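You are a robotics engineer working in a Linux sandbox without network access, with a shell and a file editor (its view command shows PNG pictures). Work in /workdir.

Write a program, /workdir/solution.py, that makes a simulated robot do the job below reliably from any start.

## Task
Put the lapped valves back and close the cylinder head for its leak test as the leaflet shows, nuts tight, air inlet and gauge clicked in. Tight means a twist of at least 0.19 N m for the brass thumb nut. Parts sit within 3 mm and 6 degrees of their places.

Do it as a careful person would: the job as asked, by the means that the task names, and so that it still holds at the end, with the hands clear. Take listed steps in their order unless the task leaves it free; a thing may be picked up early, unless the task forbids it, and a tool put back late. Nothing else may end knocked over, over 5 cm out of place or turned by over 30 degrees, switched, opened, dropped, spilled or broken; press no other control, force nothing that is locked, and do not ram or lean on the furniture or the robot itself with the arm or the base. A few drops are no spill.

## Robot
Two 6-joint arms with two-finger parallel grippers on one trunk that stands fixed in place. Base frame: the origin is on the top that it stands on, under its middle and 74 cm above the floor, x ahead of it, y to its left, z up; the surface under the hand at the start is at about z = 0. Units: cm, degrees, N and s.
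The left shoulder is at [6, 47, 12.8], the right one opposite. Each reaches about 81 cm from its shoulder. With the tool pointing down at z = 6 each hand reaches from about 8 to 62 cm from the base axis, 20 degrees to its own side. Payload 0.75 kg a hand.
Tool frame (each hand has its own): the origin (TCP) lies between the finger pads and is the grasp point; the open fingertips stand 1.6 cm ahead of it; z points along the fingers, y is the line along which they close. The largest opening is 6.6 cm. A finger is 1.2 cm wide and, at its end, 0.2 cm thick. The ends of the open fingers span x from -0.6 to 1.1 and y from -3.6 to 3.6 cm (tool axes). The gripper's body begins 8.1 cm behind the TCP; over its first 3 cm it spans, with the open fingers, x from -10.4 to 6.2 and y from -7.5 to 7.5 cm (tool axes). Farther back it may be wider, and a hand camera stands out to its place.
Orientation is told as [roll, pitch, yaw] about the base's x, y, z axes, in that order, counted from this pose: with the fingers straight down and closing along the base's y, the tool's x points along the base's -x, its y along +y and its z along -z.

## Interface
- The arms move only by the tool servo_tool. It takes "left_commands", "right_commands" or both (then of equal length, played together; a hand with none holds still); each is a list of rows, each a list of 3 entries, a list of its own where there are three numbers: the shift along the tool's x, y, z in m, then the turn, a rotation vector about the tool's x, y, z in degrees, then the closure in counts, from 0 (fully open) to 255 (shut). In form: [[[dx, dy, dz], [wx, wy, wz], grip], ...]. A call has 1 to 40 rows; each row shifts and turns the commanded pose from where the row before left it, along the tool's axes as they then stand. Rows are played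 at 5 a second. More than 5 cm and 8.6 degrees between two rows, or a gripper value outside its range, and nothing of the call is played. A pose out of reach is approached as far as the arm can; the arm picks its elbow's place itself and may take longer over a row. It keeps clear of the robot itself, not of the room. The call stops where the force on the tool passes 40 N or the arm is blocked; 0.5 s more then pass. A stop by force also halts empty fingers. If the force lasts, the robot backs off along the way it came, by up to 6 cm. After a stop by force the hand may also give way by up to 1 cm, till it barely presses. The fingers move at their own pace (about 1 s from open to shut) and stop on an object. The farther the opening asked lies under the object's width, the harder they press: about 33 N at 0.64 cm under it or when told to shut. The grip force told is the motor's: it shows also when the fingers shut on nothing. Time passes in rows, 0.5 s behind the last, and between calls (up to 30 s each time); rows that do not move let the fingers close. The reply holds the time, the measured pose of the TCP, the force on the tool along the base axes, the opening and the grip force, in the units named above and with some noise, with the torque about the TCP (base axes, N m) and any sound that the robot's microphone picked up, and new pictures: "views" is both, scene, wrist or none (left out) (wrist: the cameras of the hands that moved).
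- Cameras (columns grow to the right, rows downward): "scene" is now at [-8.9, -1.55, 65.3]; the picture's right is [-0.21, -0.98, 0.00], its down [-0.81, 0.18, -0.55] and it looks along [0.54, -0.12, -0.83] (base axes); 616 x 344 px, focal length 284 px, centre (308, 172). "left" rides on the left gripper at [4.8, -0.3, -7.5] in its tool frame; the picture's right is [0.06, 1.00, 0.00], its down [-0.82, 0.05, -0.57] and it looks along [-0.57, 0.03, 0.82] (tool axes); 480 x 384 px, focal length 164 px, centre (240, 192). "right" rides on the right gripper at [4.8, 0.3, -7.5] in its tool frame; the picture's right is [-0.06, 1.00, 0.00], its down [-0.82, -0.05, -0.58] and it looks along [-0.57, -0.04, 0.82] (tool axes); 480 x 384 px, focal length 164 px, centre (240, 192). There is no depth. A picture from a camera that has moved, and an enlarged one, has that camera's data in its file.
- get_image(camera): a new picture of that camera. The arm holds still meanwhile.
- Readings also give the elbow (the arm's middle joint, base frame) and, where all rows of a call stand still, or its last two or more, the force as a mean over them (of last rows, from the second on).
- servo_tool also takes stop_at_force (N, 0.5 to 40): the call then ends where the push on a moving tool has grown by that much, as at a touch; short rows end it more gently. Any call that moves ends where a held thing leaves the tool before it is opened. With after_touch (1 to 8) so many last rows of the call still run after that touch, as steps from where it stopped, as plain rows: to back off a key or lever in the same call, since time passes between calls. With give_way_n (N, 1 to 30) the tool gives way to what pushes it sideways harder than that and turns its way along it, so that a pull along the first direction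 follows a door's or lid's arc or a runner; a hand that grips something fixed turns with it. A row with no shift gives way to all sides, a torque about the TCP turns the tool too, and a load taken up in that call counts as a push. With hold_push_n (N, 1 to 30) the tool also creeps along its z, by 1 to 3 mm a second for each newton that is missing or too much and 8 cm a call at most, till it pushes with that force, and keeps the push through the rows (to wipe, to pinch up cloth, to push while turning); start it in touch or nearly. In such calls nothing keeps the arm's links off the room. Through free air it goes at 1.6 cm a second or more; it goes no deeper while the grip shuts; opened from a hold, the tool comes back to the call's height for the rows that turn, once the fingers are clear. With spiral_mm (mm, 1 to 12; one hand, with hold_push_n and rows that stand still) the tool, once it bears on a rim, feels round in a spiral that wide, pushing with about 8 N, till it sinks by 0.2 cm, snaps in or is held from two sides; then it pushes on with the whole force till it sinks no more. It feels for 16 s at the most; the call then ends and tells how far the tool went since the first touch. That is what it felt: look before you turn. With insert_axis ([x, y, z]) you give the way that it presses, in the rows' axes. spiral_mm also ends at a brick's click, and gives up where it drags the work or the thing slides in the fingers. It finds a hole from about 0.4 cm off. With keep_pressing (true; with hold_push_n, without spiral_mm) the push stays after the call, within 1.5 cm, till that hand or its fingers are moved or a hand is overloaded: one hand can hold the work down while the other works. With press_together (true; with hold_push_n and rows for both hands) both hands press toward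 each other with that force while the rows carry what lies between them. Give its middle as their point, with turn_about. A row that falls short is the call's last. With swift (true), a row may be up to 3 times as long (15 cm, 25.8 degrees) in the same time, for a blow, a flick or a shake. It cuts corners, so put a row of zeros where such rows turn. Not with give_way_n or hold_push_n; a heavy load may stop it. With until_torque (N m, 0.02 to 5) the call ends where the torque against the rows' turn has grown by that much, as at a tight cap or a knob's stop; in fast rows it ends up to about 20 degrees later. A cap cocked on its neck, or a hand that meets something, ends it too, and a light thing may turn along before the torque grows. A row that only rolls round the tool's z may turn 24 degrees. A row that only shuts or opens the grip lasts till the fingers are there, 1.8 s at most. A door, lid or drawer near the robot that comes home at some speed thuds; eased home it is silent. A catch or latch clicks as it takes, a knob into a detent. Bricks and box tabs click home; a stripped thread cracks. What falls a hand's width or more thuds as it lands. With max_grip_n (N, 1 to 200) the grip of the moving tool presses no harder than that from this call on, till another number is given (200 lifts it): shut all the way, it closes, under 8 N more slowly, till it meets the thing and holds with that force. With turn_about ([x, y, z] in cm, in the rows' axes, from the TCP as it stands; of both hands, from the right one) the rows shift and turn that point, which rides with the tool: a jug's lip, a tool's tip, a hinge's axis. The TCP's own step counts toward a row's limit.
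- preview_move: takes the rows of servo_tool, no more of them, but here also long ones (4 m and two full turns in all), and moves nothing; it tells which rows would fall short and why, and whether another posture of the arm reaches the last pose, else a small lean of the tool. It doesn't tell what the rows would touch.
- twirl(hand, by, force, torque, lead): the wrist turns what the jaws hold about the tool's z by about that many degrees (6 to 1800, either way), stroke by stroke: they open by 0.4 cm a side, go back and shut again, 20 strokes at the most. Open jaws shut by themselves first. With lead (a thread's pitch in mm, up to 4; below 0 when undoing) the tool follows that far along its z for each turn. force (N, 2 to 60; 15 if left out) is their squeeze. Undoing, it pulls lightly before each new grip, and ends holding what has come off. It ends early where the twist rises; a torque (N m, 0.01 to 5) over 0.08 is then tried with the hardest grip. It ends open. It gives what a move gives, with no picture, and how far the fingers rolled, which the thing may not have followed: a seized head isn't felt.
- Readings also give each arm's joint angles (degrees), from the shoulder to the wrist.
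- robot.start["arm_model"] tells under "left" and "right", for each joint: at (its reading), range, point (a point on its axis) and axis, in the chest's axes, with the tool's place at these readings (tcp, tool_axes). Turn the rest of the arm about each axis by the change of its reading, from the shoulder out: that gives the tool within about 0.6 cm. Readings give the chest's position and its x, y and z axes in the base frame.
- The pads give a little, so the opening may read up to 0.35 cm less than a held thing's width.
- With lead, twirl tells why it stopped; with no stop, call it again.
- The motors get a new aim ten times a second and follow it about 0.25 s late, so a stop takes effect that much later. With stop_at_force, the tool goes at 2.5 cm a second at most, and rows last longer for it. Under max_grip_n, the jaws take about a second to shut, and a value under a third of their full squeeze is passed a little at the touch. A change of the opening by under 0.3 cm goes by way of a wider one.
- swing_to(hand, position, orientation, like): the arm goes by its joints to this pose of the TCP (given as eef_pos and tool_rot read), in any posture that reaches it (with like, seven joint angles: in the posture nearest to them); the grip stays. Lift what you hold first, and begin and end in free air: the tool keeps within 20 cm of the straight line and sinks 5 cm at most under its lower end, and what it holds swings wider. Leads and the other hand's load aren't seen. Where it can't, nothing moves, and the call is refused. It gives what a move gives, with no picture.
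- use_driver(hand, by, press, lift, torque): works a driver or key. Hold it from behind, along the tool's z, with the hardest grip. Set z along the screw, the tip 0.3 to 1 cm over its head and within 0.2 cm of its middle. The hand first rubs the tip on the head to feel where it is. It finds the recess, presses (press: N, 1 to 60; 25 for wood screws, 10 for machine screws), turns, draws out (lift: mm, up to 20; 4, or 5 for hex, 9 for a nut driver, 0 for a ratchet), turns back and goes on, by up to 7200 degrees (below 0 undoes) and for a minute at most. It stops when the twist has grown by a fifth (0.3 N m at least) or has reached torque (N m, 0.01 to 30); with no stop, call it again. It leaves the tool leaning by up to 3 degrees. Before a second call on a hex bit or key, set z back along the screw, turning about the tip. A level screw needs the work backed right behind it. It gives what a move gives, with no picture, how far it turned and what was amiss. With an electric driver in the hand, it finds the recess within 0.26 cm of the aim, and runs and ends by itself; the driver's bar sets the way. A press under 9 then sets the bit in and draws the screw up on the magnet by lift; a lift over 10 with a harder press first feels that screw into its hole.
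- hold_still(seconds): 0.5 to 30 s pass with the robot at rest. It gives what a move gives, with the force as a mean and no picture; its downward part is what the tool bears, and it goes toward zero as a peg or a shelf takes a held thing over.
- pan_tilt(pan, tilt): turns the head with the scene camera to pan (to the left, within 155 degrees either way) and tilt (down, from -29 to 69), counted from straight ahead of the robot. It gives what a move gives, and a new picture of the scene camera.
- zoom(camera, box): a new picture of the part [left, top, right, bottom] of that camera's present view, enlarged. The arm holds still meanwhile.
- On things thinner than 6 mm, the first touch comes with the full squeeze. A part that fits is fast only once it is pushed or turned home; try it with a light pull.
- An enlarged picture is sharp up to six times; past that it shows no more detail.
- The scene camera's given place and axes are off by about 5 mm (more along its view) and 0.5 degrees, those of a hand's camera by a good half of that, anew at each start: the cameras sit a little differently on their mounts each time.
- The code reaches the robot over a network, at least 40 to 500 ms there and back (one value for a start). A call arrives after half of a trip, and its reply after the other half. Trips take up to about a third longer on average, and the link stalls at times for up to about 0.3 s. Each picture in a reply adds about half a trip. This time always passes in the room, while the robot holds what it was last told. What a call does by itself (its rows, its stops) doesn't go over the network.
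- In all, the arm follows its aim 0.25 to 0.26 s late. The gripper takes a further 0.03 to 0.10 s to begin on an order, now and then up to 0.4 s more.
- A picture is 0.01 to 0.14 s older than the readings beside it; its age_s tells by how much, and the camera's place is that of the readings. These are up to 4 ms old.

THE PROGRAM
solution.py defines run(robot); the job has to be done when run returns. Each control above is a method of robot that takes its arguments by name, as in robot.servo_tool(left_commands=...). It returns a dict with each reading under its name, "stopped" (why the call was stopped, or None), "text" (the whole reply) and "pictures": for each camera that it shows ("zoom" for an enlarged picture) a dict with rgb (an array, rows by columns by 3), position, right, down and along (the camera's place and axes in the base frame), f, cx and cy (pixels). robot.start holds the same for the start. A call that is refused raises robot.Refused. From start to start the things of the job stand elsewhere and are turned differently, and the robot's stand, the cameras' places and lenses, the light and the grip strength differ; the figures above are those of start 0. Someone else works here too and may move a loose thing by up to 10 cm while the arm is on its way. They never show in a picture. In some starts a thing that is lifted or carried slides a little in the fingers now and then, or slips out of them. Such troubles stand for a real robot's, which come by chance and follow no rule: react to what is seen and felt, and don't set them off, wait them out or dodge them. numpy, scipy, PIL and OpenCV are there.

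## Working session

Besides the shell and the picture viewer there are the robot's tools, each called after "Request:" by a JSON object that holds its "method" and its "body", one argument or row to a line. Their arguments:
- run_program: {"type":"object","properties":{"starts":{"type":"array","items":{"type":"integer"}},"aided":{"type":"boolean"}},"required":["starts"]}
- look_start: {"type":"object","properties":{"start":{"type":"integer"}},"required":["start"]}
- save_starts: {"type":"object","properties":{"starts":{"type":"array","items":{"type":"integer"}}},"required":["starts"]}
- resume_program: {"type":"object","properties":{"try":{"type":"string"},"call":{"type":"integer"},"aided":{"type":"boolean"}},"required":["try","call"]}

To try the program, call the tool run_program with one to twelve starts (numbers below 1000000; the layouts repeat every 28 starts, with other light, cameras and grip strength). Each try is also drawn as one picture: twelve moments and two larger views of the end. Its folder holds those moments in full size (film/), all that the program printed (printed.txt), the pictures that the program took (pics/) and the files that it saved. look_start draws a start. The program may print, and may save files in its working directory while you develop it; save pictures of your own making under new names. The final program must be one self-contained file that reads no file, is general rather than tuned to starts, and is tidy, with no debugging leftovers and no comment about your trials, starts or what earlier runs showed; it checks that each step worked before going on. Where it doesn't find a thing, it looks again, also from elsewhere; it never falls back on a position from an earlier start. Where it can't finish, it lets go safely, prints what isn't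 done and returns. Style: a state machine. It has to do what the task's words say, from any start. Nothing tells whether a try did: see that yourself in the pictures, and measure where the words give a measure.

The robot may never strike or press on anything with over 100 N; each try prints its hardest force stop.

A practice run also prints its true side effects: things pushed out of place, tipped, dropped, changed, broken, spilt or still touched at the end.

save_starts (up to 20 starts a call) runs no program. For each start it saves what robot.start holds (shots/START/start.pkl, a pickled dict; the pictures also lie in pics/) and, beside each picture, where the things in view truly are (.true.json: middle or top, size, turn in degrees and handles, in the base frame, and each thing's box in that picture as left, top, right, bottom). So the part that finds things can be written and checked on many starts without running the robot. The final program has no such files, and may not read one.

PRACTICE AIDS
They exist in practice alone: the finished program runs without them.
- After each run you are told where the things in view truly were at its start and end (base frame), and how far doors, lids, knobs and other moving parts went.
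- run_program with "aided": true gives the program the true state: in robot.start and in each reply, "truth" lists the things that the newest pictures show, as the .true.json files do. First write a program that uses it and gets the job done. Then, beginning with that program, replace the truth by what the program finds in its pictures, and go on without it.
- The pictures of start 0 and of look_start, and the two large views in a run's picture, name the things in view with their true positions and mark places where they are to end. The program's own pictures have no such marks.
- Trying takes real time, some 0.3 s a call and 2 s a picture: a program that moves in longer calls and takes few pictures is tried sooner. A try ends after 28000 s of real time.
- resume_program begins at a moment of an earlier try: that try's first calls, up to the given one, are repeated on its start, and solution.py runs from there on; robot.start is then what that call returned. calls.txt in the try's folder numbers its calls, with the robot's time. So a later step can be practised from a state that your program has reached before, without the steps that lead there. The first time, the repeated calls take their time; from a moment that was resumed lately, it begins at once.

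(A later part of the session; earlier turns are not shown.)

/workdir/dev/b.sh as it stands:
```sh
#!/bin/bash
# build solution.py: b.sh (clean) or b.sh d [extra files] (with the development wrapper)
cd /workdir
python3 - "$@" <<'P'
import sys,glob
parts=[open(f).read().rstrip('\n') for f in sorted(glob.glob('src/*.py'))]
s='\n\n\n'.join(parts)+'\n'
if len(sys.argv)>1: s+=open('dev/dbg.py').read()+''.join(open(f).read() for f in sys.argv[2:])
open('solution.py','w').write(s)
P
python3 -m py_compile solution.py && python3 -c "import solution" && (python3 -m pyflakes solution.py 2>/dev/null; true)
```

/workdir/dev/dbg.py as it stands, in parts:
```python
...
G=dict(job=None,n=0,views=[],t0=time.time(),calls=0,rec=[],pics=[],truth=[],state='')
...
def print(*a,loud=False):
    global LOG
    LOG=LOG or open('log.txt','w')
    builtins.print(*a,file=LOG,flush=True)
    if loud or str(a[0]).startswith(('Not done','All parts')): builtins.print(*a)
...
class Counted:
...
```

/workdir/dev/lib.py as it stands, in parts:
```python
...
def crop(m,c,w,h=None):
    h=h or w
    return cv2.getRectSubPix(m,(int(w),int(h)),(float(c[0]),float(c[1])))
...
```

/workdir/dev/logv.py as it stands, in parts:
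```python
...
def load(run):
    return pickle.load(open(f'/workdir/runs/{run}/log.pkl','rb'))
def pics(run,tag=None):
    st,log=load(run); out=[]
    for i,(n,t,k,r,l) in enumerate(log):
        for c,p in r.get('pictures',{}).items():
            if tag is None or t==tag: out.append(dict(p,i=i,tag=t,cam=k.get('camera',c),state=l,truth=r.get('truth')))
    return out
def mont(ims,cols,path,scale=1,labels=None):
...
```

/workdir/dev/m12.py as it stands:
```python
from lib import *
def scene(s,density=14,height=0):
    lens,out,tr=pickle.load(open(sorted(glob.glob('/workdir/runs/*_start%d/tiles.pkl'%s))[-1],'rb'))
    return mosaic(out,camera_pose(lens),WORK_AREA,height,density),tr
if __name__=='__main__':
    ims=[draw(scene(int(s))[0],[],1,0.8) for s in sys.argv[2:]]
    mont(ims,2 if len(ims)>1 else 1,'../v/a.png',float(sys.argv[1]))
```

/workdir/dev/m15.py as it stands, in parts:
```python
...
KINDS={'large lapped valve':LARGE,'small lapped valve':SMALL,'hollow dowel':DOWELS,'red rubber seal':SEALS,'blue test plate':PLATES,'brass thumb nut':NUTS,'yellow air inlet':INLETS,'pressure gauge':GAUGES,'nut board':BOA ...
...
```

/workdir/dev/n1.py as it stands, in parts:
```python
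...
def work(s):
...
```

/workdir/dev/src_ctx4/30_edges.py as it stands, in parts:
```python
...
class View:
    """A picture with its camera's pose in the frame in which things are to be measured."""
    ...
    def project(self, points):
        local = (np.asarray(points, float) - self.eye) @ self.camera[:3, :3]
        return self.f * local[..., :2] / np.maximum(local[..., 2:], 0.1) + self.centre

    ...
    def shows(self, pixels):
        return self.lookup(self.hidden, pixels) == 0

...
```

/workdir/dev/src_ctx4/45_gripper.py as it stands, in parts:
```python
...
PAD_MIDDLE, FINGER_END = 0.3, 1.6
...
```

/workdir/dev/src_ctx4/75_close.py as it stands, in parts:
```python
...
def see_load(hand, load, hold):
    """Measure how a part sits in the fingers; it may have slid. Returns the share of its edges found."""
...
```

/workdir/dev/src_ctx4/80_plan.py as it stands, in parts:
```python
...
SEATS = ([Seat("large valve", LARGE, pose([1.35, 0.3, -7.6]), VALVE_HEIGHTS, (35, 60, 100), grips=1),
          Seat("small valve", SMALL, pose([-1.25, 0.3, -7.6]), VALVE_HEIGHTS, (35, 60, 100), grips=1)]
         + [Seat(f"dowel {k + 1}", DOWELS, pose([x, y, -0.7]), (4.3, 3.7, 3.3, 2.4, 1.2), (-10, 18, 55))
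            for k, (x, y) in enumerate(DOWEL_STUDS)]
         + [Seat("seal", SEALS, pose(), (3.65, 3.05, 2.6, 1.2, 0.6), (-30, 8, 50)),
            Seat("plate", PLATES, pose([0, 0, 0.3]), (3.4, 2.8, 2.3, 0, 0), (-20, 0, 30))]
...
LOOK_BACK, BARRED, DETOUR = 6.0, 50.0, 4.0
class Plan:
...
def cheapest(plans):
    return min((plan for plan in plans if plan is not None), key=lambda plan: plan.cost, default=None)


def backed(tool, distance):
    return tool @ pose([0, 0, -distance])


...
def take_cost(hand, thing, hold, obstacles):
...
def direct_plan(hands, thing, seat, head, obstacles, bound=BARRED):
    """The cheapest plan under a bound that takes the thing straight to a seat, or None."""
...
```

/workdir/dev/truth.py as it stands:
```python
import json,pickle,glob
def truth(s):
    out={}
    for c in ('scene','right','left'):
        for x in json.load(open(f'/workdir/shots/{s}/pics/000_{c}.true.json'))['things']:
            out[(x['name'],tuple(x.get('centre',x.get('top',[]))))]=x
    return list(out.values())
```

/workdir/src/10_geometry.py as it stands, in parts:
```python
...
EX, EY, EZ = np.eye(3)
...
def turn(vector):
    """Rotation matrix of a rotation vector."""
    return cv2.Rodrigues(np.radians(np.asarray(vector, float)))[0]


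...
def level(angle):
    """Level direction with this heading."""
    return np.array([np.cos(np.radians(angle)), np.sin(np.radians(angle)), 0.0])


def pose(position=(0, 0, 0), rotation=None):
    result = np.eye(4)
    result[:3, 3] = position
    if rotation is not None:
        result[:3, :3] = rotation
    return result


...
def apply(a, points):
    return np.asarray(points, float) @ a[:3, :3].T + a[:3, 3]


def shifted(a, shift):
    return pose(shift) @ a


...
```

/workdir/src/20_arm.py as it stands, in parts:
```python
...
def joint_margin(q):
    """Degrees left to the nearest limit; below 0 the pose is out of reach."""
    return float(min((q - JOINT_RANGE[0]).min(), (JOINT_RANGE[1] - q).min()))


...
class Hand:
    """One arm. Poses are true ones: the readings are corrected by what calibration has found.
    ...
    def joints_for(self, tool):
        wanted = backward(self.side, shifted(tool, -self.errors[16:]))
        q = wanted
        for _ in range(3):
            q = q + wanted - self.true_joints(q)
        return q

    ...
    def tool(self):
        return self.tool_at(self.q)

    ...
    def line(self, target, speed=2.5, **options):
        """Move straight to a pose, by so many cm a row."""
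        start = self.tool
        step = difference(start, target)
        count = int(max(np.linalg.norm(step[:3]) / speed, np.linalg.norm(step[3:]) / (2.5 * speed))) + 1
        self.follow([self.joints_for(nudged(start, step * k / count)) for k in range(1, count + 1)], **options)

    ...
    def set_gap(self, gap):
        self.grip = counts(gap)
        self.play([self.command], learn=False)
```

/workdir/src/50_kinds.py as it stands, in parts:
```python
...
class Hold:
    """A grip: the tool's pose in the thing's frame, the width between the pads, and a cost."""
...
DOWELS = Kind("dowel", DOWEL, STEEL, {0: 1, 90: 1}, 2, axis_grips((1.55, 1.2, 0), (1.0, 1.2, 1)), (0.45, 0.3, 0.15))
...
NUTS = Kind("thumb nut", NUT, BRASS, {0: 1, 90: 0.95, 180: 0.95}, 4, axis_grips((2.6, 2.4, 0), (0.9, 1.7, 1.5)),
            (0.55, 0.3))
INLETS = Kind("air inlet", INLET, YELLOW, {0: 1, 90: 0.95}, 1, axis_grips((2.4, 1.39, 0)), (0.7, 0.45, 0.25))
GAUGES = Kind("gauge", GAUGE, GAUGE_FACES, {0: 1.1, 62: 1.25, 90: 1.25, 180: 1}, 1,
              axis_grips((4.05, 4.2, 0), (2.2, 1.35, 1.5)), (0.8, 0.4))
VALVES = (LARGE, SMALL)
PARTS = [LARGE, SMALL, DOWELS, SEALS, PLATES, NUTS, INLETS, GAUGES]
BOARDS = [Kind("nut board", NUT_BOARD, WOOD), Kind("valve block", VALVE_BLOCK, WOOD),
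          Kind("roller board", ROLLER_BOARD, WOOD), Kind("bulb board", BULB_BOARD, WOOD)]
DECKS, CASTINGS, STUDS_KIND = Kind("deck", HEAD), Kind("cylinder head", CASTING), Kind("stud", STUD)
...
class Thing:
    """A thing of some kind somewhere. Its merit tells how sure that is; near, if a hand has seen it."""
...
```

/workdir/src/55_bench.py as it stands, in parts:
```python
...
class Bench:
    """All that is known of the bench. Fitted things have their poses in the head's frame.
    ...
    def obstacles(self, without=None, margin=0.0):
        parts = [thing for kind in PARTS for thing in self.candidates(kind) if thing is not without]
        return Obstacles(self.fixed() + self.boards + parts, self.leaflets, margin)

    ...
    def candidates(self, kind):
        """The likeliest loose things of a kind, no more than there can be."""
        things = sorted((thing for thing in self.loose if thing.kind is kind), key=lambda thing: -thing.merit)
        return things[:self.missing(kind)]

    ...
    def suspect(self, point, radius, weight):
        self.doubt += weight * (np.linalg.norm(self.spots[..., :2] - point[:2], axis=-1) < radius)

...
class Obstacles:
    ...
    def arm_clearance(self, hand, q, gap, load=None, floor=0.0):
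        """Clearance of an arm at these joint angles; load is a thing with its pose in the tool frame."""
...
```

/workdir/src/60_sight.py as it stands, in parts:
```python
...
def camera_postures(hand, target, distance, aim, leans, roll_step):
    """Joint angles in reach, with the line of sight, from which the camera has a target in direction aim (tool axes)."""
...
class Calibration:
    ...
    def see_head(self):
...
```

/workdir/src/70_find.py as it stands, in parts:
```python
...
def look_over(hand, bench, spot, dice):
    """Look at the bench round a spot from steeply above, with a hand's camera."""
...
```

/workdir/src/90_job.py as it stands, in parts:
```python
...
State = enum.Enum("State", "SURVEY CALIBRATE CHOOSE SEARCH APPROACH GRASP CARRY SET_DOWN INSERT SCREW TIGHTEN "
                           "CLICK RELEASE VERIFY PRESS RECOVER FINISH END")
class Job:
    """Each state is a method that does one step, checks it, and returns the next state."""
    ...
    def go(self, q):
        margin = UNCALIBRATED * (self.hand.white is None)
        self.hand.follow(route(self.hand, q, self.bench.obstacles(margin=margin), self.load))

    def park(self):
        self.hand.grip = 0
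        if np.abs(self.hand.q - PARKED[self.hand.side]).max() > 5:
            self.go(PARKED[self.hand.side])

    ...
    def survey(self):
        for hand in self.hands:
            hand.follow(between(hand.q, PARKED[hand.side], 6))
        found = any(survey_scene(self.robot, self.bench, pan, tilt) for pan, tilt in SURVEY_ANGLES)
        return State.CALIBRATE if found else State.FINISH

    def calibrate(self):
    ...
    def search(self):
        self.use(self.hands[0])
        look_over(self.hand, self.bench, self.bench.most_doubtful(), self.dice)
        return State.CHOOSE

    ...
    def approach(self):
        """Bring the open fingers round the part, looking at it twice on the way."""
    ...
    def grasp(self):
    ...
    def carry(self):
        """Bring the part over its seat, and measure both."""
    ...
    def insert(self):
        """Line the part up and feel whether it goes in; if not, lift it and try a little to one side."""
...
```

```bash
cd /workdir; cat src/35_shapes.py; cat dev/n2.py; cat dev/n1.py | head -40
```

```text
# --------------------------------------------------------------------------------------------
# Shapes. edges(eye) gives points, tangents and signs (1: darker on the tangent's left, 0: either)
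# of what an eye can see; blocks(points, eye) tells which points the shape hides from it.
# --------------------------------------------------------------------------------------------


def ring(centre, radius, sign=0, pitch=0.2):
    count = max(int(2 * np.pi * radius / pitch), 12)
    angles = (np.arange(count) + 0.5) * 2 * np.pi / count
    out = np.c_[np.cos(angles), np.sin(angles), np.zeros(count)]
    return np.asarray(centre) + radius * out, np.cross(EZ, out), np.full(count, sign)


def stroke(a, b, sign=0, pitch=0.2, trim=0.0, count=None):
    a, b = np.asarray(a, float), np.asarray(b, float)
    way = unit(b - a)
    a, b = a + trim * way, b - trim * way
    count = count or max(int(np.linalg.norm(b - a) / pitch + 0.5), 1)
    return a + (b - a) * (np.arange(count)[:, None] + 0.5) / count, np.tile(way, (count, 1)), np.full(count, sign)


def joined(pieces):
    return tuple(np.concatenate(column) for column in zip(*pieces))


def chosen(piece, keep):
    return tuple(column[keep] for column in piece)


class Lathe:
    """A turned body: (radius, height) up its z axis, and the rims that show as (radius, height[, sign])."""

    def __init__(self, profile, rims, pitch=0.15):
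        self.radii, self.heights = np.array(profile, float).T
        self.rims = joined([ring([0, 0, z], r, *sign, pitch=pitch) for r, z, *sign in rims])
        self.pitch = pitch

    def radius(self, z):
        return np.interp(z, self.heights, self.radii, left=-1, right=-1)

    def flanks(self, eye):
        out, pieces = max(np.hypot(eye[0], eye[1]), 1e-6), []
        for r0, z0, r1, z1 in zip(self.radii, self.heights, self.radii[1:], self.heights[1:]):
            if z1 - z0 < 0.12:
                continue
            cosine = (r0 + (r1 - r0) / (z1 - z0) * (eye[2] - z0)) / out
            for side in (1, -1) if abs(cosine) < 0.95 else ():
                way = level(heading(eye) + side * np.degrees(np.arccos(cosine)))
                pieces.append(stroke(way * r0 + EZ * z0, way * r1 + EZ * z1, count=int((z1 - z0) / self.pitch) + 1))
        return pieces

    def edges(self, eye):
        piece = joined([self.rims] + self.flanks(eye))
        return chosen(piece, ~self.blocks(piece[0], eye))

    def blocks(self, points, eye, skin=0.025):
        way = eye - points
        levels = np.r_[self.heights[:-1] + skin, self.heights[1:] - skin]
        nearest = -(points[:, :2] * way[:, :2]).sum(1) / np.maximum((way[:, :2] ** 2).sum(1), 1e-9)
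        rise = np.where(np.abs(way[:, 2:]) < 1e-6, 1e-6, way[:, 2:])
        t = np.c_[(levels - points[:, 2:]) / rise, nearest]
        at = points[:, None] + t[..., None] * way[:, None]
        radius = np.minimum(self.radius(at[..., 2] - 0.9 * skin), self.radius(at[..., 2] + 0.9 * skin))
        return ((np.hypot(at[..., 0], at[..., 1]) < radius - skin) & (t > 0) & (t < 1)).any(1)

    def distance(self, points):
        """Distance of points from the body, below 0 inside."""
        r, z = np.hypot(points[:, 0], points[:, 1])[:, None], points[:, 2:]
        wide = np.maximum(self.radii[:-1], self.radii[1:])[np.diff(self.heights) > 0.02]
        low, high = (h[np.diff(self.heights) > 0.02] for h in (self.heights[:-1], self.heights[1:]))
        return corner_distance(r - wide, np.maximum(low - z, z - high)).min(1)

    def hulls(self):
        """Corners of convex bodies that together make up this one."""
        angles = np.arange(12) * np.pi / 6
        hoops = [np.c_[r * np.cos(angles), r * np.sin(angles), np.full(12, z)] for r, z in zip(self.radii, self.heights)]
        return [np.vstack(pair) for pair in zip(hoops, hoops[1:])]


def corner_distance(a, b):
    """Distance from the region where both distances are below 0."""
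    return np.hypot(np.maximum(a, 0), np.maximum(b, 0)) + np.minimum(np.maximum(a, b), 0)


class Slab:
    """A convex outline (counterclockwise) between two heights, with round holes (x, y, radius)."""

    def __init__(self, corners, low, high, holes=(), trim=0.0, pitch=0.3, hole_sign=0):
        self.corners, self.low, self.high, self.holes = np.array(corners, float), low, high, holes
        ends = np.roll(self.corners, -1, 0)
        self.outward = unit(ends - self.corners) @ [[0.0, -1.0], [1.0, 0.0]]
        self.limits = (self.outward * self.corners).sum(1)
        self.top, self.bottom = (
            joined([stroke([*a, z], [*b, z], pitch=pitch, trim=trim) for a, b in zip(self.corners, ends)])
            for z in (high, low))
        self.top = joined([self.top] + [ring([x, y, high], r, hole_sign, 0.7 * pitch) for x, y, r in holes])

    def edges(self, eye):
        points, tangents, _ = self.bottom
        way = unit(eye - points)
        walls = (np.cross(tangents, EZ) * way).sum(1) * (self.high - self.low)
        return joined([self.top, chosen(self.bottom, walls > 0.12)])

    def across(self, points):
        distance = (points[..., :2] @ self.outward.T - self.limits).max(-1)
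        for x, y, r in self.holes:
            distance = np.maximum(distance, r - np.hypot(points[..., 0] - x, points[..., 1] - y))
        return distance

    def blocks(self, points, eye, skin=0.025):
        way = eye - points
        rise = np.where(np.abs(way[:, 2:]) < 1e-6, 1e-6, way[:, 2:])
        t = (np.linspace(self.low + skin, self.high, 2 + int(self.high - self.low)) - points[:, 2:]) / rise
        return ((self.across(points[:, None] + t[..., None] * way[:, None]) < -skin) & (t > 1e-4) & (t < 1)).any(1)

    def distance(self, points):
        return corner_distance(self.across(points), np.maximum(self.low - points[:, 2], points[:, 2] - self.high))

    def hulls(self):
        return [np.vstack([np.c_[self.corners, np.full(len(self.corners), z)] for z in (self.low, self.high)])]


def box(x0, x1, y0, y1, low, high, **options):
    return Slab([[x0, y0], [x1, y0], [x1, y1], [x0, y1]], low, high, **options)


class Lines:
    """Edges that hide nothing."""

    def __init__(self, pieces):
        self.piece = joined(pieces)

    def edges(self, eye):
        return self.piece

    def blocks(self, points, eye):
        return np.zeros(len(points), bool)

    def distance(self, points):
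        return np.full(len(points), np.inf)

    def hulls(self):
        return []


class Group:
    """Shapes, each with its pose, that hide one another. The screens hide but show no edges."""

    def __init__(self, members, screens=()):
        self.members = [m if isinstance(m, tuple) else (m, pose()) for m in members]
        self.bodies = self.members + [m if isinstance(m, tuple) else (m, pose()) for m in screens]
        self.into = [inverse(placed) for _, placed in self.bodies]

    def edges(self, eye):
        pieces = []
        for (shape, placed), into in zip(self.members, self.into):
            points, tangents, signs = shape.edges(apply(into, eye))
            pieces.append((apply(placed, points), tangents @ placed[:3, :3].T, signs))
        piece = joined(pieces)
        return chosen(piece, ~self.blocks(piece[0], eye))

    def blocks(self, points, eye):
        return np.any([shape.blocks(apply(into, points), apply(into, eye))
                       for (shape, _), into in zip(self.bodies, self.into)], 0)

    def distance(self, points):
        return np.min([shape.distance(apply(into, points)) for (shape, _), into in zip(self.bodies, self.into)], 0)

    def hulls(self):
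        return [apply(placed, hull) for shape, placed in self.bodies for hull in shape.hulls()]
# offline planner on all layouts
from n1 import *
NAMES={k.name:k for k in PARTS+BOARDS}
def from_truth(x,off):
    k=KINDS[x['name']]; c=np.array(x['centre'])+off; R=turn(EZ*(x['yaw']+90))
    if k.round:
        R=np.eye(3)
        if x['tilt']>5: R=turn(EZ*(x['yaw']-90))@turn(EY*x['tilt'])
    return Thing(k,pose(c-R@k.middle,R))
def true_bench(s):
    H,leaf,things,doubt=pickle.load(open('/tmp/bench%d.pkl'%s,'rb'))
    b=Bench(); b.head=H; b.leaflets=leaf; f=[Thing(NAMES[n],p,m) for n,p,m in things]
    b.boards=[t for t in f if t.kind in BOARDS]; f=[t for t in f if t.kind in PARTS]
    off=np.r_[H[:2,3]-[28.3,round((H[1,3]+15.2)/5)*5-15.2],0]
    for x in alltruth(s):
        if KINDS.get(x['name']) not in PARTS: continue
        t=from_truth(x,off)
        if x['tilt']>5 and x['tilt']<170:
            m=[u for u in f if np.linalg.norm(u.middle-t.middle)<1.5 and abs(u.tilt-t.tilt)<15]
            if m:
                R=turn(EZ*heading(m[0].pose[:3,2]))@turn(EY*x['tilt']); t=Thing(t.kind,pose(t.middle-R@t.kind.middle,R))
        b.loose.append(t)
    return b
class R0: start=pickle.load(open('/workdir/shots/0/start.pkl','rb'))
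def work(s):
    cv2.setNumThreads(1)
    b=true_bench(s); hands=[Hand(R0,'right'),Hand(R0,'left')]; out='%d(y%.0f):'%(s,b.head[1,3]); T=time.time()
    for h in hands: h.errors[16:18]=b.head[:2,3]-[28.3,round((b.head[1,3]+15.2)/5)*5-15.2]
    for seat in SEATS:
        if not b.candidates(seat.kind): out+=' none:'+seat.name; b.fitted.append(Thing(seat.kind,seat.pose)); continue
        for k in range(4):
            t0=time.time(); p=cheapest(plan_for(hands,t,seat,b) for t in b.candidates(seat.kind)); dt=time.time()-t0
            if p is None:
                t=b.candidates(seat.kind)[0]; out+='\n   FAIL %s %s tilt %.0f %.0fs\n'%(seat.name,t.middle,t.tilt,dt); b.loose.remove(t); break
            odd=p.seat is not seat or p.cost>6 or p.hand.side=='left' or dt>8
            if odd: out+='\n   %s %s tilt %.0f -> %s %s lean %.0f cost %.1f %.0fs'%(seat.name,p.thing.middle,p.thing.tilt,p.seat.name,p.hand.side,p.hold.lean,p.cost,dt)
            b.loose.remove(p.thing)
            if p.seat is seat: break
            b.loose.append(Thing(seat.kind,b.head@p.seat.pose))
        b.fitted.append(Thing(seat.kind,seat.pose))
    return out+' [%.0fs]'%(time.time()-T)
if __name__=='__main__':
    for o in Pool(2).imap(work,[int(a) for a in sys.argv[1:]] or range(28,56)): print(o,flush=True)
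# offline survey on saved tiles
from lib import *
from m15 import KINDS
from multiprocessing import Pool
def tiles_of(s): return pickle.load(open(sorted(glob.glob('/workdir/runs/02[567]_start%d/tiles.pkl'%s))[-1],'rb'))
def alltruth(s):
    d={}
    for x in tiles_of(s)[2]+truth(s%28):
        if not any(y['name']==x['name'] and np.linalg.norm(np.subtract(x['centre'],y['centre']))<0.5 for y in d.values()): d[x['name'],tuple(x['centre'])]=x
    return list(d.values())
class Fake:
    def __init__(s,k): s.lens,s.out,_=tiles_of(k); s.i=0
    def pan_tilt(s,**k): return {'pictures':{'scene':s.lens}}
    def zoom(s,**k): s.i+=1; return {'pictures':{'zoom':s.out[(s.i-1)%len(s.out)]}}
def work(s):
    cv2.setNumThreads(1)
    b=Bench(); t0=time.time(); ok=survey_scene(Fake(s),b,0,0); dt=time.time()-t0; H=b.head
    off=np.r_[H[:2,3]-[28.3,round((H[1,3]+15.2)/5)*5-15.2],0]
    out='%d %.0fs head y %.0f leaf %.1f boards %d'%(s,dt,H[1,3],b.leaflets[1].min(),len(b.boards))
    f=[t for k in PARTS for t in b.candidates(k)]
    for x in alltruth(s):
        if KINDS.get(x['name']) not in PARTS: continue
        d=[np.linalg.norm((t.middle-off-x['centre'])[:2]) for t in f]+[9]; k=int(np.argmin(d))
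        if d[k]<1.8:
            t=f.pop(k)
            if t.kind is not KINDS[x['name']] or abs(t.tilt-x['tilt'])>15 or t.merit<0.45 or abs(t.middle[2]-x['centre'][2])>0.6: out+='\n   ODD %s %s tilt %d as %s tilt %d z %.1f %.2f'%(x['name'],x['centre'],x['tilt'],t.kind.name,t.tilt,t.middle[2],t.merit)
        else: out+=' | MISS %s %s %.1f'%(x['name'].split()[-1],x['centre'][:2],b.doubt.ravel()[np.argmin(np.linalg.norm(b.spots.reshape(-1,3)-x['centre'],axis=1))])
    for t in f:
        if t.merit>0.42: out+='\n   FALSE %s %s tilt %d %.2f'%(t.kind.name,t.middle-off,t.tilt,t.merit)
    out+=" g:"+" ".join("%.2f"%t.merit for t in b.loose if t.kind is GAUGES)
    pickle.dump((H,b.leaflets,[(t.kind.name,t.pose,t.merit) for t in b.boards+b.loose],b.doubt),open('/tmp/bench%d.pkl'%s,'wb'))
    return out
if __name__=='__main__':
    for o in Pool(2).imap(work,[int(a) for a in sys.argv[1:]] or range(28,56)): print(o,flush=True)
```

```bash
cd /workdir
cat > dev/e31.py <<'P'
def run(robot):
    cv2.setNumThreads(1)
    j=Job(Counted(robot)); G['job']=j
    try: collect(j)
    finally: pickle.dump(G['rec'],open('rec.pkl','wb'))
def collect(j):
    dice=np.random.default_rng(int(abs(j.robot.start['right_eef_pos'][0])*1000+j.robot.start['pictures']['scene']['rgb'][50,50].sum()))
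    j.survey(); j.calibrate(); j.search(); h,b=j.hand,j.bench; spots=[]
    for n,kind in enumerate([DOWELS,DOWELS,NUTS,INLETS,GAUGES,NUTS]):
        if n>2 and dice.uniform()<0.4: continue
        try:
            seat=[s for s in SEATS if s.kind is kind][0]
            j.plan=cheapest(direct_plan([h],t,seat,b.head,b.obstacles(t),8) for t in b.candidates(kind) if t.merit>0.45)
            if j.plan is None: continue
            if j.approach() is not State.GRASP or j.grasp() is not State.CARRY: continue
            if n==1 and dice.uniform()<0.6:
                T=h.tool; want=apply(b.head,[dice.uniform(-3,3),dice.uniform(-3,4),3.3])
                T=shifted(T,want-apply(T,j.load.pose[:3,3])); q=h.joints_for(T)
                if joint_margin(q)>3: j.go(q); see_load(h,j.load,j.plan.hold)
            else:
                T=shifted(h.tool,EZ*dice.uniform(4,7))
                opts=[pose(T[:3,3],turn(level(a)*45)@T[:3,:3]) for a in dice.uniform(0,360,12)]
                opts=[o for o in opts if joint_margin(h.joints_for(o))>5 and np.abs(h.joints_for(o)-h.q).max()<80 and b.obstacles().arm_clearance(h,h.joints_for(o),4)>2]
                h.line(T)
                if opts: h.line(opts[0]); see_load(h,j.load,j.plan.hold)
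            spots.append(h.tool[:3,3]*[1,1,0]); j.load=None; h.set_gap(6.6); h.line(shifted(h.tool,3*EZ))
        except Interrupted as e: print('stop',e); j.load=None; h.set_gap(6.6)
    y=b.head[1,3]
    for s in spots+[np.array([x,y+dy,0.]) for x,dy in [(12,-13),(12,0),(14,14),(28,20),(43,14),(43,0),(43,-14),(28,-20)]]:
        try: b.suspect(s,8,1); look_over(h,b,s,dice)
        except Interrupted as e: print('stop',e)
    for k in range(2):
        qs=[q for q,sight in camera_postures(h,b.head[:3,3],dice.uniform(19,25),[-0.12,0,1],(0,12),45) if sight[2]<-0.95]
        if qs: j.go(qs[dice.integers(len(qs))]); see_head(h,b,Thing(DOWELS,pose()))
    for t in [t for t in b.loose if t.tilt>30 and t.kind not in VALVES and t.merit>0.33][:6]:
        try:
            holds=[(o.cost+abs(o.lean-75)/100,o) for o in t.kind.holds(t.pose,np.arange(45,121,15),PAD_MIDDLE,1)]
            hold=next((o for _,o in sorted(holds,key=lambda e:e[0])[:60] if take_cost(h,t,o,b.obstacles(t))<BARRED),None)
            if hold is None or t not in b.loose: continue
            j.plan=Plan(0,h,t,hold,SEATS[0]); b.lose=lambda *a:None
            if j.approach() is State.GRASP and j.grasp() is State.CARRY:
                h.line(shifted(h.tool,-0.9*EZ)); j.load=None; h.set_gap(hold.width+1.4); h.line(backed(h.tool,4))
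        except Interrupted as e: print('stop',e); j.load=None; h.set_gap(6.6)
    j.park(); print('All parts collected')
P
dev/b.sh d dev/e31.py
```

```text
(no output)
```

Request:
{"method": "run_program", "body": {
  "starts": [113,116,117,119,120,125,126,127,130,132,133,134],
  "aided": true
}}

```text
start 113: the program did not end by itself; ended at 7 s after 15 calls; force stops 0; side effects: none; picture: runs/031_start113/film.png
truly, at the start (base frame, cm): large lapped valve middle [10.5, 9.8, 1.2], turned -147.0 degrees; small lapped valve middle [44.7, 2.7, 0.6], turned 140.0 degrees; hollow dowel middle [38.2, 14.4, 1.0], turned 7.0 degrees; hollow dowel middle [18.9, -26.6, 1.0], turned -156.0 degrees; red rubber seal middle [28.7, 6.5, 1.4], turned -110.0 degrees; blue test plate middle [45.2, -28.4, 1.4], turned 75.0 degrees; brass thumb nut middle [6.2, -19.8, 1.6], turned -164.0 degrees; brass thumb nut middle [29.1, -41.9, 2.4], turned 170.0 degrees; brass thumb nut middle [11.1, -20.0, 1.6], turned 123.0 degrees; brass thumb nut middle [15.9, -9.2, 1.6], turned -106.0 degrees; yellow air inlet middle [40.0, -5.9, 2.2], turned 135.0 degrees; pressure gauge middle [20.0, -41.4, 2.5], turned -65.0 degrees; white roller middle [32.3, -48.6, 1.6], turned -180.0 degrees; new blue roller middle [23.3, -48.6, 1.6], turned -180.0 degrees; nut board middle [27.5, -36.8, 0.9], turned -92.0 degrees; white roller middle [32.3, -53.0, 1.6], turned -180.0 degrees
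truly, at the end (base frame, cm): large lapped valve middle [10.5, 9.8, 1.2], turned -147.0 degrees; small lapped valve middle [44.7, 2.7, 0.6], turned 140.0 degrees; hollow dowel middle [38.2, 14.4, 1.0], turned 7.0 degrees; red rubber seal middle [28.7, 6.5, 1.4], turned -110.0 degrees; blue test plate middle [45.2, -28.4, 1.4], turned 75.0 degrees; brass thumb nut middle [6.2, -19.8, 1.6], turned -164.0 degrees; brass thumb nut middle [29.1, -41.9, 2.4], turned 170.0 degrees; brass thumb nut middle [11.1, -20.0, 1.6], turned 123.0 degrees; brass thumb nut middle [15.9, -9.2, 1.6], turned -106.0 degrees; pressure gauge middle [20.0, -41.4, 2.5], turned -65.0 degrees; new blue roller middle [23.3, -57.4, 1.6], turned -180.0 degrees; new blue roller middle [23.3, -53.0, 1.6], turned -180.0 degrees; white roller middle [32.3, -57.4, 1.6], turned -180.0 degrees; spacer ring middle [26.5, -68.0, 0.6], turned -90.0 degrees; white roller middle [32.3, -53.0, 1.6], turned -180.0 degrees; new blue roller middle [23.3, -48.6, 1.6], turned -180.0 degrees

start 116: the simulator could not run this start; take another

start 117: the program crashed; ended at 437 s after 142 calls; force stops 0; side effects: none; picture: runs/031_start117/film.png
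truly, at the start (base frame, cm): large lapped valve middle [16.0, 8.3, 0.7], turned -108.0 degrees; small lapped valve middle [48.2, 8.5, 0.6], turned 87.0 degrees; hollow dowel middle [46.5, -1.6, 1.0], turned 173.0 degrees; hollow dowel middle [49.1, -5.2, 1.0], turned 59.0 degrees; red rubber seal middle [38.0, 6.7, 1.4], turned -90.0 degrees; blue test plate middle [44.3, -30.6, 1.4], turned 64.0 degrees; brass thumb nut middle [48.2, -17.5, 1.6], turned -179.0 degrees; brass thumb nut middle [11.1, -14.3, 1.6], turned -47.0 degrees; brass thumb nut middle [39.9, -41.8, 1.6], turned 39.0 degrees; brass thumb nut middle [29.5, -28.8, 1.6], turned -67.0 degrees; yellow air inlet middle [40.8, -9.0, 2.2], turned 148.0 degrees; pressure gauge middle [38.3, -17.7, 1.5], turned 76.0 degrees; black lamp surround middle [46.5, 46.0, 0.7], turned -90.0 degrees; long reflector middle [36.5, 39.4, 1.0], turned -90.0 degrees; nut board middle [24.5, -37.2, 0.9], turned -92.0 degrees; tail lamp leaflet middle [63.6, 46.0, 13.3], turned -90.0 degrees
truly, at the end (base frame, cm): large lapped valve middle [16.0, 8.3, 0.7], turned -108.0 degrees; small lapped valve middle [48.2, 8.5, 0.6], turned 87.0 degrees; hollow dowel middle [29.7, -15.0, 7.9], turned 104.0 degrees; hollow dowel middle [48.8, -1.8, 0.6], turned -23.0 degrees; red rubber seal middle [38.0, 6.7, 1.4], turned -90.0 degrees; blue test plate middle [44.3, -30.6, 1.4], turned 64.0 degrees; brass thumb nut middle [48.2, -17.5, 1.6], turned -179.0 degrees; brass thumb nut middle [8.5, -20.9, 1.1], turned -42.0 degrees; brass thumb nut middle [33.4, -34.4, 1.2], turned 53.0 degrees; brass thumb nut middle [29.5, -28.8, 1.6], turned -67.0 degrees; yellow air inlet middle [40.8, -9.0, 2.2], turned 148.0 degrees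; pressure gauge middle [38.3, -18.2, 1.5], turned 75.0 degrees; new blue roller middle [23.3, -57.4, 1.6], turned 180.0 degrees; new blue roller middle [23.3, -53.0, 1.6], turned 180.0 degrees; white roller middle [32.3, -57.4, 1.6], turned 180.0 degrees; spacer ring middle [26.5, -68.0, 0.6], turned -90.0 degrees
All parts collected
Traceback (most recent call last):
  File "solution.py", line 2350, in run
    finally: pickle.dump(G['rec'],open('rec.pkl','wb'))
             ~~~~~~~~~~~^^^^^^^^^^^^^^^^^^^^^^^^^^^^^^^
AttributeError: Can't get local object 'collect.<locals>.<lambda>'

start 119: the simulator could not run this start; take another

start 120: the program crashed; ended at 452 s after 153 calls; force stops 0; side effects: none; picture: runs/031_start120/film.png
truly, at the start (base frame, cm): large lapped valve middle [23.9, 21.4, 0.7], turned 92.0 degrees; small lapped valve middle [15.5, -8.3, 0.6], turned 6.0 degrees; hollow dowel middle [18.8, 21.5, 1.0], turned 149.0 degrees; hollow dowel middle [19.7, -10.0, 1.0], turned 119.0 degrees; red rubber seal middle [41.4, 12.6, 1.4], turned -70.0 degrees; blue test plate middle [47.2, -2.6, 1.4], turned -97.0 degrees; brass thumb nut middle [42.0, -13.6, 1.6], turned -113.0 degrees; brass thumb nut middle [9.1, -23.9, 1.6], turned 141.0 degrees; brass thumb nut middle [38.9, -7.4, 1.6], turned 57.0 degrees; brass thumb nut middle [46.6, -31.7, 1.6], turned 26.0 degrees; yellow air inlet middle [38.7, -14.4, 0.7], turned -92.0 degrees; pressure gauge middle [11.4, 1.6, 2.5], turned 171.0 degrees; valve block middle [24.8, 11.5, 1.6], turned -90.0 degrees; seal rest middle [41.5, 11.6, 0.6], turned -70.0 degrees; nut board middle [27.3, -29.6, 0.9], turned -90.0 degrees; clear stop bulb middle [25.0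, 27.0, 3.1], turned -90.0 degrees
truly, at the end (base frame, cm): large lapped valve middle [23.8, 21.4, 0.7], turned 92.0 degrees; small lapped valve middle [15.5, -8.3, 0.6], turned 6.0 degrees; hollow dowel middle [21.6, 18.6, 0.6], turned -129.0 degrees; hollow dowel middle [29.8, -9.9, 8.0], turned -17.0 degrees; red rubber seal middle [41.4, 12.6, 1.4], turned -70.0 degrees; blue test plate middle [47.2, -2.6, 1.4], turned -97.0 degrees; brass thumb nut middle [42.0, -13.6, 1.6], turned -113.0 degrees; brass thumb nut middle [17.9, -33.7, 1.2], turned 78.0 degrees; brass thumb nut middle [38.9, -7.4, 1.6], turned 57.0 degrees; brass thumb nut middle [42.4, -36.2, 1.6], turned -129.0 degrees; yellow air inlet middle [38.7, -14.4, 0.7], turned -92.0 degrees; pressure gauge middle [9.3, 17.5, 1.5], turned -174.0 degrees; spacer ring middle [26.5, -63.0, 0.6], turned -90.0 degrees; new blue roller middle [23.3, -52.4, 1.6], turned -180.0 degrees; pulley nut middle [33.0, -63.0, 0.7], turned -90.0 degrees; white roller middle [32.3, -52.4, 1.6], turned -180.0 degrees
All parts collected
Traceback (most recent call last):
  File "solution.py", line 2350, in run
    finally: pickle.dump(G['rec'],open('rec.pkl','wb'))
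             ~~~~~~~~~~~^^^^^^^^^^^^^^^^^^^^^^^^^^^^^^^
AttributeError: Can't get local object 'collect.<locals>.<lambda>'

start 125: the program crashed; ended at 447 s after 148 calls; force stops 0; side effects: none; picture: runs/031_start125/film.png
truly, at the start (base frame, cm): large lapped valve middle [34.7, 1.5, 1.6], turned 51.0 degrees; small lapped valve middle [7.1, 6.9, 0.6], turned 156.0 degrees; hollow dowel middle [38.6, -5.7, 1.0], turned -145.0 degrees; hollow dowel middle [51.1, 2.7, 1.0], turned 113.0 degrees; red rubber seal middle [38.9, 15.4, 1.4], turned -105.0 degrees; blue test plate middle [43.0, -32.1, 1.4], turned 90.0 degrees; brass thumb nut middle [24.7, 2.1, 1.6], turned -165.0 degrees; brass thumb nut middle [9.4, -35.4, 1.2], turned 162.0 degrees; brass thumb nut middle [38.2, -23.2, 1.6], turned 136.0 degrees; brass thumb nut middle [16.5, -2.2, 1.6], turned 9.0 degrees; yellow air inlet middle [40.0, -12.9, 2.2], turned 115.0 degrees; pressure gauge middle [49.5, -8.1, 2.5], turned 127.0 degrees; valve block middle [24.8, 11.5, 1.6], turned -90.0 degrees; seal rest middle [38.4, 14.5, 0.6], turned -105.0 degrees; orange indicator bulb middle [30.5, 27.0, 2.9], turned -90.0 degrees; push rivet middle [36.2, 27.0, 1.7], turned -90.0 degrees
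truly, at the end (base frame, cm): large lapped valve middle [34.7, 1.5, 1.6], turned 51.0 degrees; small lapped valve middle [7.1, 6.9, 0.6], turned 156.0 degrees; hollow dowel middle [26.7, -7.6, 11.2], turned -146.0 degrees; hollow dowel middle [49.4, 0.4, 0.6], turned 132.0 degrees; red rubber seal middle [38.9, 15.4, 1.4], turned -105.0 degrees; blue test plate middle [43.0, -32.1, 1.4], turned 90.0 degrees; brass thumb nut middle [24.7, 2.1, 1.6], turned -165.0 degrees; brass thumb nut middle [9.4, -35.4, 1.2], turned 162.0 degrees; brass thumb nut middle [41.9, -12.9, 1.2], turned -119.0 degrees; brass thumb nut middle [16.7, -4.7, 1.2], turned -19.0 degrees; yellow air inlet middle [42.1, -9.2, 0.7], turned 121.0 degrees; pressure gauge middle [53.4, -3.4, 1.5], turned -83.0 degrees; spacer ring middle [26.5, -63.0, 0.6], turned -90.0 degrees; new blue roller middle [23.3, -52.4, 1.6], turned -180.0 degrees; pulley nut middle [33.0, -63.0, 0.7], turned -90.0 degrees; white roller middle [32.3, -52.4, 1.6], turned -180.0 degrees
All parts collected
Traceback (most recent call last):
  File "solution.py", line 2350, in run
    finally: pickle.dump(G['rec'],open('rec.pkl','wb'))
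             ~~~~~~~~~~~^^^^^^^^^^^^^^^^^^^^^^^^^^^^^^^
AttributeError: Can't get local object 'collect.<locals>.<lambda>'

start 126: the simulator could not run this start; take another

start 127: the program crashed; ended at 441 s after 149 calls; force stops 0; side effects: none; picture: runs/031_start127/film.png
truly, at the start (base frame, cm): large lapped valve middle [15.1, -4.1, 0.7], turned -66.0 degrees; small lapped valve middle [35.9, -12.0, 1.4], turned 68.0 degrees; hollow dowel middle [13.1, -14.6, 1.0], turned -55.0 degrees; red rubber seal middle [38.6, 5.0, 1.4], turned -106.0 degrees; blue test plate middle [46.0, -26.7, 1.4], turned 100.0 degrees; brass thumb nut middle [39.6, -43.9, 1.6], turned -132.0 degrees; brass thumb nut middle [41.7, -17.1, 1.6], turned 97.0 degrees; brass thumb nut middle [34.7, -49.6, 1.6], turned -44.0 degrees; brass thumb nut middle [49.0, -41.5, 1.6], turned -18.0 degrees; yellow air inlet middle [41.3, -7.0, 2.2], turned 165.0 degrees; pressure gauge middle [41.0, -34.8, 2.1], turned -42.0 degrees; nut board middle [27.3, -39.6, 0.9], turned -90.0 degrees; black lamp surround middle [46.5, 41.0, 0.7], turned -90.0 degrees; white roller middle [32.3, -53.6, 1.6], turned -180.0 degrees; new blue roller middle [23.3, -53.6, 1.6], turned -180.0 degrees; long reflector middle [36.5, 34.4, 1.0], turned -90.0 degrees
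truly, at the end (base frame, cm): large lapped valve middle [15.1, -4.1, 0.7], turned -66.0 degrees; hollow dowel middle [12.0, -18.5, 0.6], turned 1.0 degrees; hollow dowel middle [21.8, 12.9, 0.6], turned 123.0 degrees; red rubber seal middle [38.6, 5.0, 1.4], turned -106.0 degrees; blue test plate middle [46.0, -26.7, 1.4], turned 100.0 degrees; brass thumb nut middle [39.3, -43.7, 1.6], turned -133.0 degrees; brass thumb nut middle [41.7, -17.1, 1.6], turned 97.0 degrees; brass thumb nut middle [35.3, -55.2, 2.2], turned 51.0 degrees; brass thumb nut middle [49.0, -41.5, 1.6], turned -18.0 degrees; yellow air inlet middle [35.8, -8.8, 2.2], turned 2.0 degrees; pressure gauge middle [41.0, -34.8, 2.1], turned -42.0 degrees; new blue roller middle [23.3, -62.4, 1.6], turned -180.0 degrees; new blue roller middle [23.3, -58.0, 1.6], turned -180.0 degrees; new blue roller middle [23.3, -53.6, 1.6], turned -180.0 degrees; white roller middle [32.3, -62.4, 1.6], turned -180.0 degrees; white roller middle [32.3, -58.0, 1.6], turned -180.0 degrees
All parts collected
Traceback (most recent call last):
  File "solution.py", line 2350, in run
    finally: pickle.dump(G['rec'],open('rec.pkl','wb'))
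             ~~~~~~~~~~~^^^^^^^^^^^^^^^^^^^^^^^^^^^^^^^
AttributeError: Can't get local object 'collect.<locals>.<lambda>'

start 130: the simulator could not run this start; take another

start 132: the program crashed; ended at 411 s after 138 calls; force stops 0; side effects: none; picture: runs/031_start132/film.png
truly, at the start (base frame, cm): large lapped valve middle [19.7, 9.4, 1.2], turned -130.0 degrees; small lapped valve middle [48.5, -1.9, 0.6], turned 6.0 degrees; hollow dowel middle [14.1, 3.4, 1.0], turned 94.0 degrees; hollow dowel middle [52.0, -12.0, 1.0], turned 81.0 degrees; red rubber seal middle [41.0, 10.0, 1.4], turned -71.0 degrees; blue test plate middle [47.1, -37.6, 1.4], turned 101.0 degrees; brass thumb nut middle [43.5, -17.8, 1.6], turned -3.0 degrees; brass thumb nut middle [37.2, -38.4, 1.6], turned -24.0 degrees; brass thumb nut middle [34.2, -24.5, 1.6], turned -103.0 degrees; brass thumb nut middle [11.7, -8.9, 1.6], turned -61.0 degrees; yellow air inlet middle [40.1, -9.4, 2.2], turned -22.0 degrees; pressure gauge middle [12.8, -26.8, 2.5], turned -164.0 degrees; valve block middle [24.8, 6.5, 1.6], turned -90.0 degrees; nut board middle [27.3, -34.6, 0.9], turned -90.0 degrees; seal rest middle [41.1, 8.9, 0.6], turned -71.0 degrees; orange indicator bulb middle [30.5, 22.0, 2.9], turned -90.0 degrees
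truly, at the end (base frame, cm): large lapped valve middle [19.7, 9.4, 1.2], turned -130.0 degrees; small lapped valve middle [48.5, -1.9, 0.6], turned 6.0 degrees; hollow dowel middle [12.1, 5.6, 0.6], turned 60.0 degrees; hollow dowel middle [27.1, -14.9, 8.0], turned 16.0 degrees; red rubber seal middle [41.0, 10.0, 1.4], turned -71.0 degrees; blue test plate middle [47.1, -37.6, 1.4], turned 101.0 degrees; brass thumb nut middle [43.5, -17.8, 1.6], turned -3.0 degrees; brass thumb nut middle [40.2, -34.2, 1.2], turned 64.0 degrees; brass thumb nut middle [34.2, -24.5, 1.6], turned -103.0 degrees; brass thumb nut middle [11.7, -8.9, 1.6], turned -61.0 degrees; yellow air inlet middle [42.7, -11.7, 0.7], turned 40.0 degrees; pressure gauge middle [12.8, -26.8, 2.5], turned -164.0 degrees; new blue roller middle [23.3, -57.4, 1.6], turned -180.0 degrees; new blue roller middle [23.3, -53.0, 1.6], turned -180.0 degrees; white roller middle [32.3, -57.4, 1.6], turned -180.0 degrees; spacer ring middle [26.5, -68.0, 0.6], turned -90.0 degrees
All parts collected
Traceback (most recent call last):
  File "solution.py", line 2350, in run
    finally: pickle.dump(G['rec'],open('rec.pkl','wb'))
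             ~~~~~~~~~~~^^^^^^^^^^^^^^^^^^^^^^^^^^^^^^^
AttributeError: Can't get local object 'collect.<locals>.<lambda>'

start 133: the simulator could not run this start; take another

start 134: the simulator could not run this start; take another
```

```bash
cd /workdir; cat > dev/recl.py <<'P'
# loader for rec.pkl of runs >= 030
from lib import *
import pickle
KN={k.name:k for k in PARTS+BOARDS+[DECKS,CASTINGS]}
def load_rec(run):
    f=open(glob.glob('/workdir/runs/%s*/rec.pkl'%run)[0],'rb')
    try: return pickle.load(f)
    except Exception:
        f.seek(0); u=pickle._Unpickler(f)
        try: u.load()
        except Exception: pass
        return [x for s in u.metastack+[u.stack] for x in s if isinstance(x,dict) and 'fn' in x]
START=pickle.load(open('/workdir/shots/0/start.pkl','rb'))
class Replay:
    start=START
    def __init__(s,pics): s.pics=list(pics)
    def zoom(s,**k):
        p=dict(s.pics.pop(0)); p['rgb']=cv2.imdecode(p['rgb'],-1); return {'pictures':{'zoom':p}}
def des(x,pics=()):
    if isinstance(x,list): return [des(v,pics) for v in x]
    if not isinstance(x,tuple): return x
    t=x[0]
    if t=='T': return Thing(KN[x[1]],x[2].copy(),x[3],x[4])
    if t=='K': return KN[x[1]]
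    if t=='B':
        b=Bench(); vars(b).update({k:des(v) for k,v in x[1].items()}); return b
    if t=='H':
        h=Hand(Replay(pics),x[1]); h.q,h.errors,h.white=x[2].copy(),x[3].copy(),x[5]; h.reply=dict(START); h.reply[x[1]+'_finger_gap']=x[4]; return h
    if t=='O':
        o=Hold.__new__(Hold); vars(o).update(x[1]); return o
    if t=='V':
        return View(dict(rgb=cv2.imdecode(x[1],-1),f=x[3],cx=x[4][0]+.5,cy=x[4][1]+.5),x[5],cv2.imdecode(x[2],-1))
    if t=='U': return tuple(des(v) for v in x[1])
def args_of(r): return des(r['args'],r['pics'])
def runs(*pre): return sorted(os.path.basename(os.path.dirname(f)) for p in pre for f in glob.glob('/workdir/runs/%s*/rec.pkl'%p))
import os
P
cd dev; python3 - <<'P'
from recl import *
import collections
for r in runs('031'):
    R=load_rec(r); print(r,dict(collections.Counter(x['fn'] for x in R)))
P
/usr/bin/time -v python3 -c "
from n1 import *
print(work(28))" 2>&1 | egrep "Maximum res|Elapsed|head y"; /usr/bin/time -v python3 -c "from lib import *" 2>&1 | egrep "Maximum res|Elapsed"; free -m
```

```text
031_start117 {'take_in': 14, 'see_part': 4, 'see_part_again': 4, 'see_load': 8, 'see_head': 1}
031_start120 {'take_in': 15, 'see_part': 5, 'see_part_again': 5, 'see_load': 9, 'see_head': 1}
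031_start125 {'take_in': 15, 'see_part': 6, 'see_part_again': 5, 'see_load': 9, 'see_head': 1}
031_start127 {'take_in': 14, 'see_part': 6, 'see_part_again': 5, 'see_load': 9, 'see_head': 1}
031_start132 {'take_in': 14, 'see_part': 4, 'see_part_again': 4, 'see_load': 8, 'see_head': 1}
               total        used        free      shared  buff/cache   available
Mem:            3984         394        3370          13         445        3590
Swap:              0           0           0
```

```bash
cd /workdir/dev; python3 -c "
import resource
from n1 import *
print(resource.getrusage(0).ru_maxrss/1000,time.process_time())
print(work(28)); print(resource.getrusage(0).ru_maxrss/1000,time.process_time())"; cd ..; grep -h -A3 "^   look.* t\(ilt\) [6-9]\|NOT FOUND\|False\|stop" runs/031_start1{17,20,25,27,32}/log.txt | cut -c1-130 | grep -v "^--\|^GRASP\|^APPROACH\|line off" | head -50
```

```text
103.392 0.65800718
28 16s head y -15 leaf 54.6 boards 4 | MISS nut [39.7, -21.3] 1.6 g:0.73
551.276 15.990922186
   look gauge d [-0.08 -0.03 -0.14] z 1.43 tilt 63 merit 0.91 d32
   look2 True [0.01 0.03 0.04] 0.58  true[0.50 -0.47 0.03] d33
   at [0.01 0.03 0.05] [1.60 1.00 4.20]
   look dowel d [1.03 1.08 0.11] z 0.68 tilt 83 merit 0.45 d35
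   look2 True [0.11 0.08 0.10] 0.39  true[-3.09 27.46 7.12] d36
   at [0.08 0.05 0.11] [1.30 0.10 5.80]
   look gauge d [-0.02 -0.00 -0.00] z 1.56 tilt 62 merit 0.90 d36
   look thumb nut d [0.04 0.02 -0.11] z 1.09 tilt 87 merit 0.45 d37
   look2 True [0.01 0.06 0.11] 0.43  true[-0.29 0.50 0.01] d38
   look: NOT FOUND gauge [51.31 5.53 1.57]  true[-42.01 11.97 -0.07] d40
All parts collected
   look: NOT FOUND air inlet [39.61 -13.07 2.15]  true[2.49 3.87 -1.45] d13
   look gauge d [0.04 -0.01 -0.03] z 2.47 tilt 0 merit 0.84 d14
   look2 True [0.01 0.02 -0.07] 0.57  true[0.28 0.26 0.10] d15
   look: NOT FOUND gauge [22.18 -7.53 2.08]  true[31.22 4.13 -0.58] d37
   look thumb nut d [-0.00 -0.02 -0.15] z 1.05 tilt 90 merit 0.54 d38
   look thumb nut d [-0.06 0.05 -0.09] z 1.11 tilt 91 merit 0.54 d39
   look2 True [-0.02 0.00 -0.06] 0.54  true[0.38 0.22 0.15] d40
   at [0.13 0.12 0.00] [3.00 1.10 5.60]
stop stopped in row 2 (right hand): the held thing left the tool; the commanded pose is now the measured one
   look air inlet d [0.05 -0.03 -0.06] z 2.09 tilt 0 merit 0.73 d13
   look2 True [-0.01 0.01 0.07] 0.69  true[-0.01 0.02 0.05] d14
   look: NOT FOUND gauge [41.22 -34.77 2.09]  true[-0.22 -0.03 0.01] d17
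   look thumb nut d [0.08 0.02 0.09] z 1.69 tilt 0 merit 0.55 d18
   look2 True [0.01 0.00 0.09] 0.54  true[-0.37 0.02 -0.18] d19
   look: NOT FOUND dowel [15.51 -31.11 0.57]  true[-3.51 12.61 0.03] d36
   look dowel d [-1.61 0.60 0.31] z 0.87 tilt 110 merit 0.35 d37
   look dowel d [-0.13 -0.03 0.11] z 0.68 tilt 96 merit 0.39 d38
   look2 False [0.00 0.00 0.00] 0.04  true[-1.36 -13.07 -0.08] d39
   look: NOT FOUND gauge [51.08 -9.28 1.57]  true[-10.08 -25.52 0.53] d40
   look: NOT FOUND gauge [51.08 -6.38 1.57]  true[-10.08 -28.42 0.53] d41
All parts collected
   look: NOT FOUND dowel [14.36 5.62 0.57]  true[-2.26 -0.02 0.03] d32
   look: NOT FOUND gauge [51.65 -6.55 1.57]  true[-38.85 -20.25 0.93] d33
   look: NOT FOUND air inlet [39.73 -6.94 0.70]  true[2.77 -4.46 0.00] d34
   look thumb nut d [0.01 0.04 -0.06] z 1.14 tilt 90 merit 0.51 d35
   look2 True [0.02 -0.00 -0.03] 0.54  true[-0.31 -0.40 0.10] d36
   at [-0.02 -0.11 -0.12] [1.10 1.40 6.00]
```

```bash
cd /workdir/dev; cat > q1.py <<'P'
from recl import *
from m15 import KINDS
def offset_of(R):
    b=des(next(r for r in R if r['fn']=='take_in')['args'][0])
    return np.r_[b.head[:2,3]-[28.3,round((b.head[1,3]+15.2)/5)*5-15.2],0]
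if __name__=='__main__':
    ims=[];tags=[]
    for run in runs('031'):
        R=load_rec(run); off=offset_of(R)
        for r in R:
            if r['fn']!='take_in' or not r['args'][3]: continue
            v=des(r['args'][1])
            for x in r['truth']:
                if 'dowel' in x['name'] and x['tilt']>30 and x['centre'][2]<3:
                    p=v.project(np.array(x['centre'])+off)
                    if v.shows(p): ims.append(cv2.resize(crop(v.rgb,p,64),None,fx=2.5,fy=2.5,interpolation=cv2.INTER_CUBIC)); tags.append(run[-3:]+' %d'%r['n'])
    mont(ims,8,'/workdir/v/a.png',1,tags); print(len(ims))
P
python3 q1.py; cd ..; python3 - <<'P'
import sys,glob
sys.path.insert(0,'dev')
from logv import *
fs=[glob.glob('runs/031_start%d/d%03d*'%k)[0] for k in [(117,35),(117,36),(127,37),(127,38),(132,32),(125,41),(117,31),(120,35)]]
mont([Image.open(f) for f in fs],4,'v/b.png',0.7,[f[9:] for f in fs])
P
```

```text
13
```

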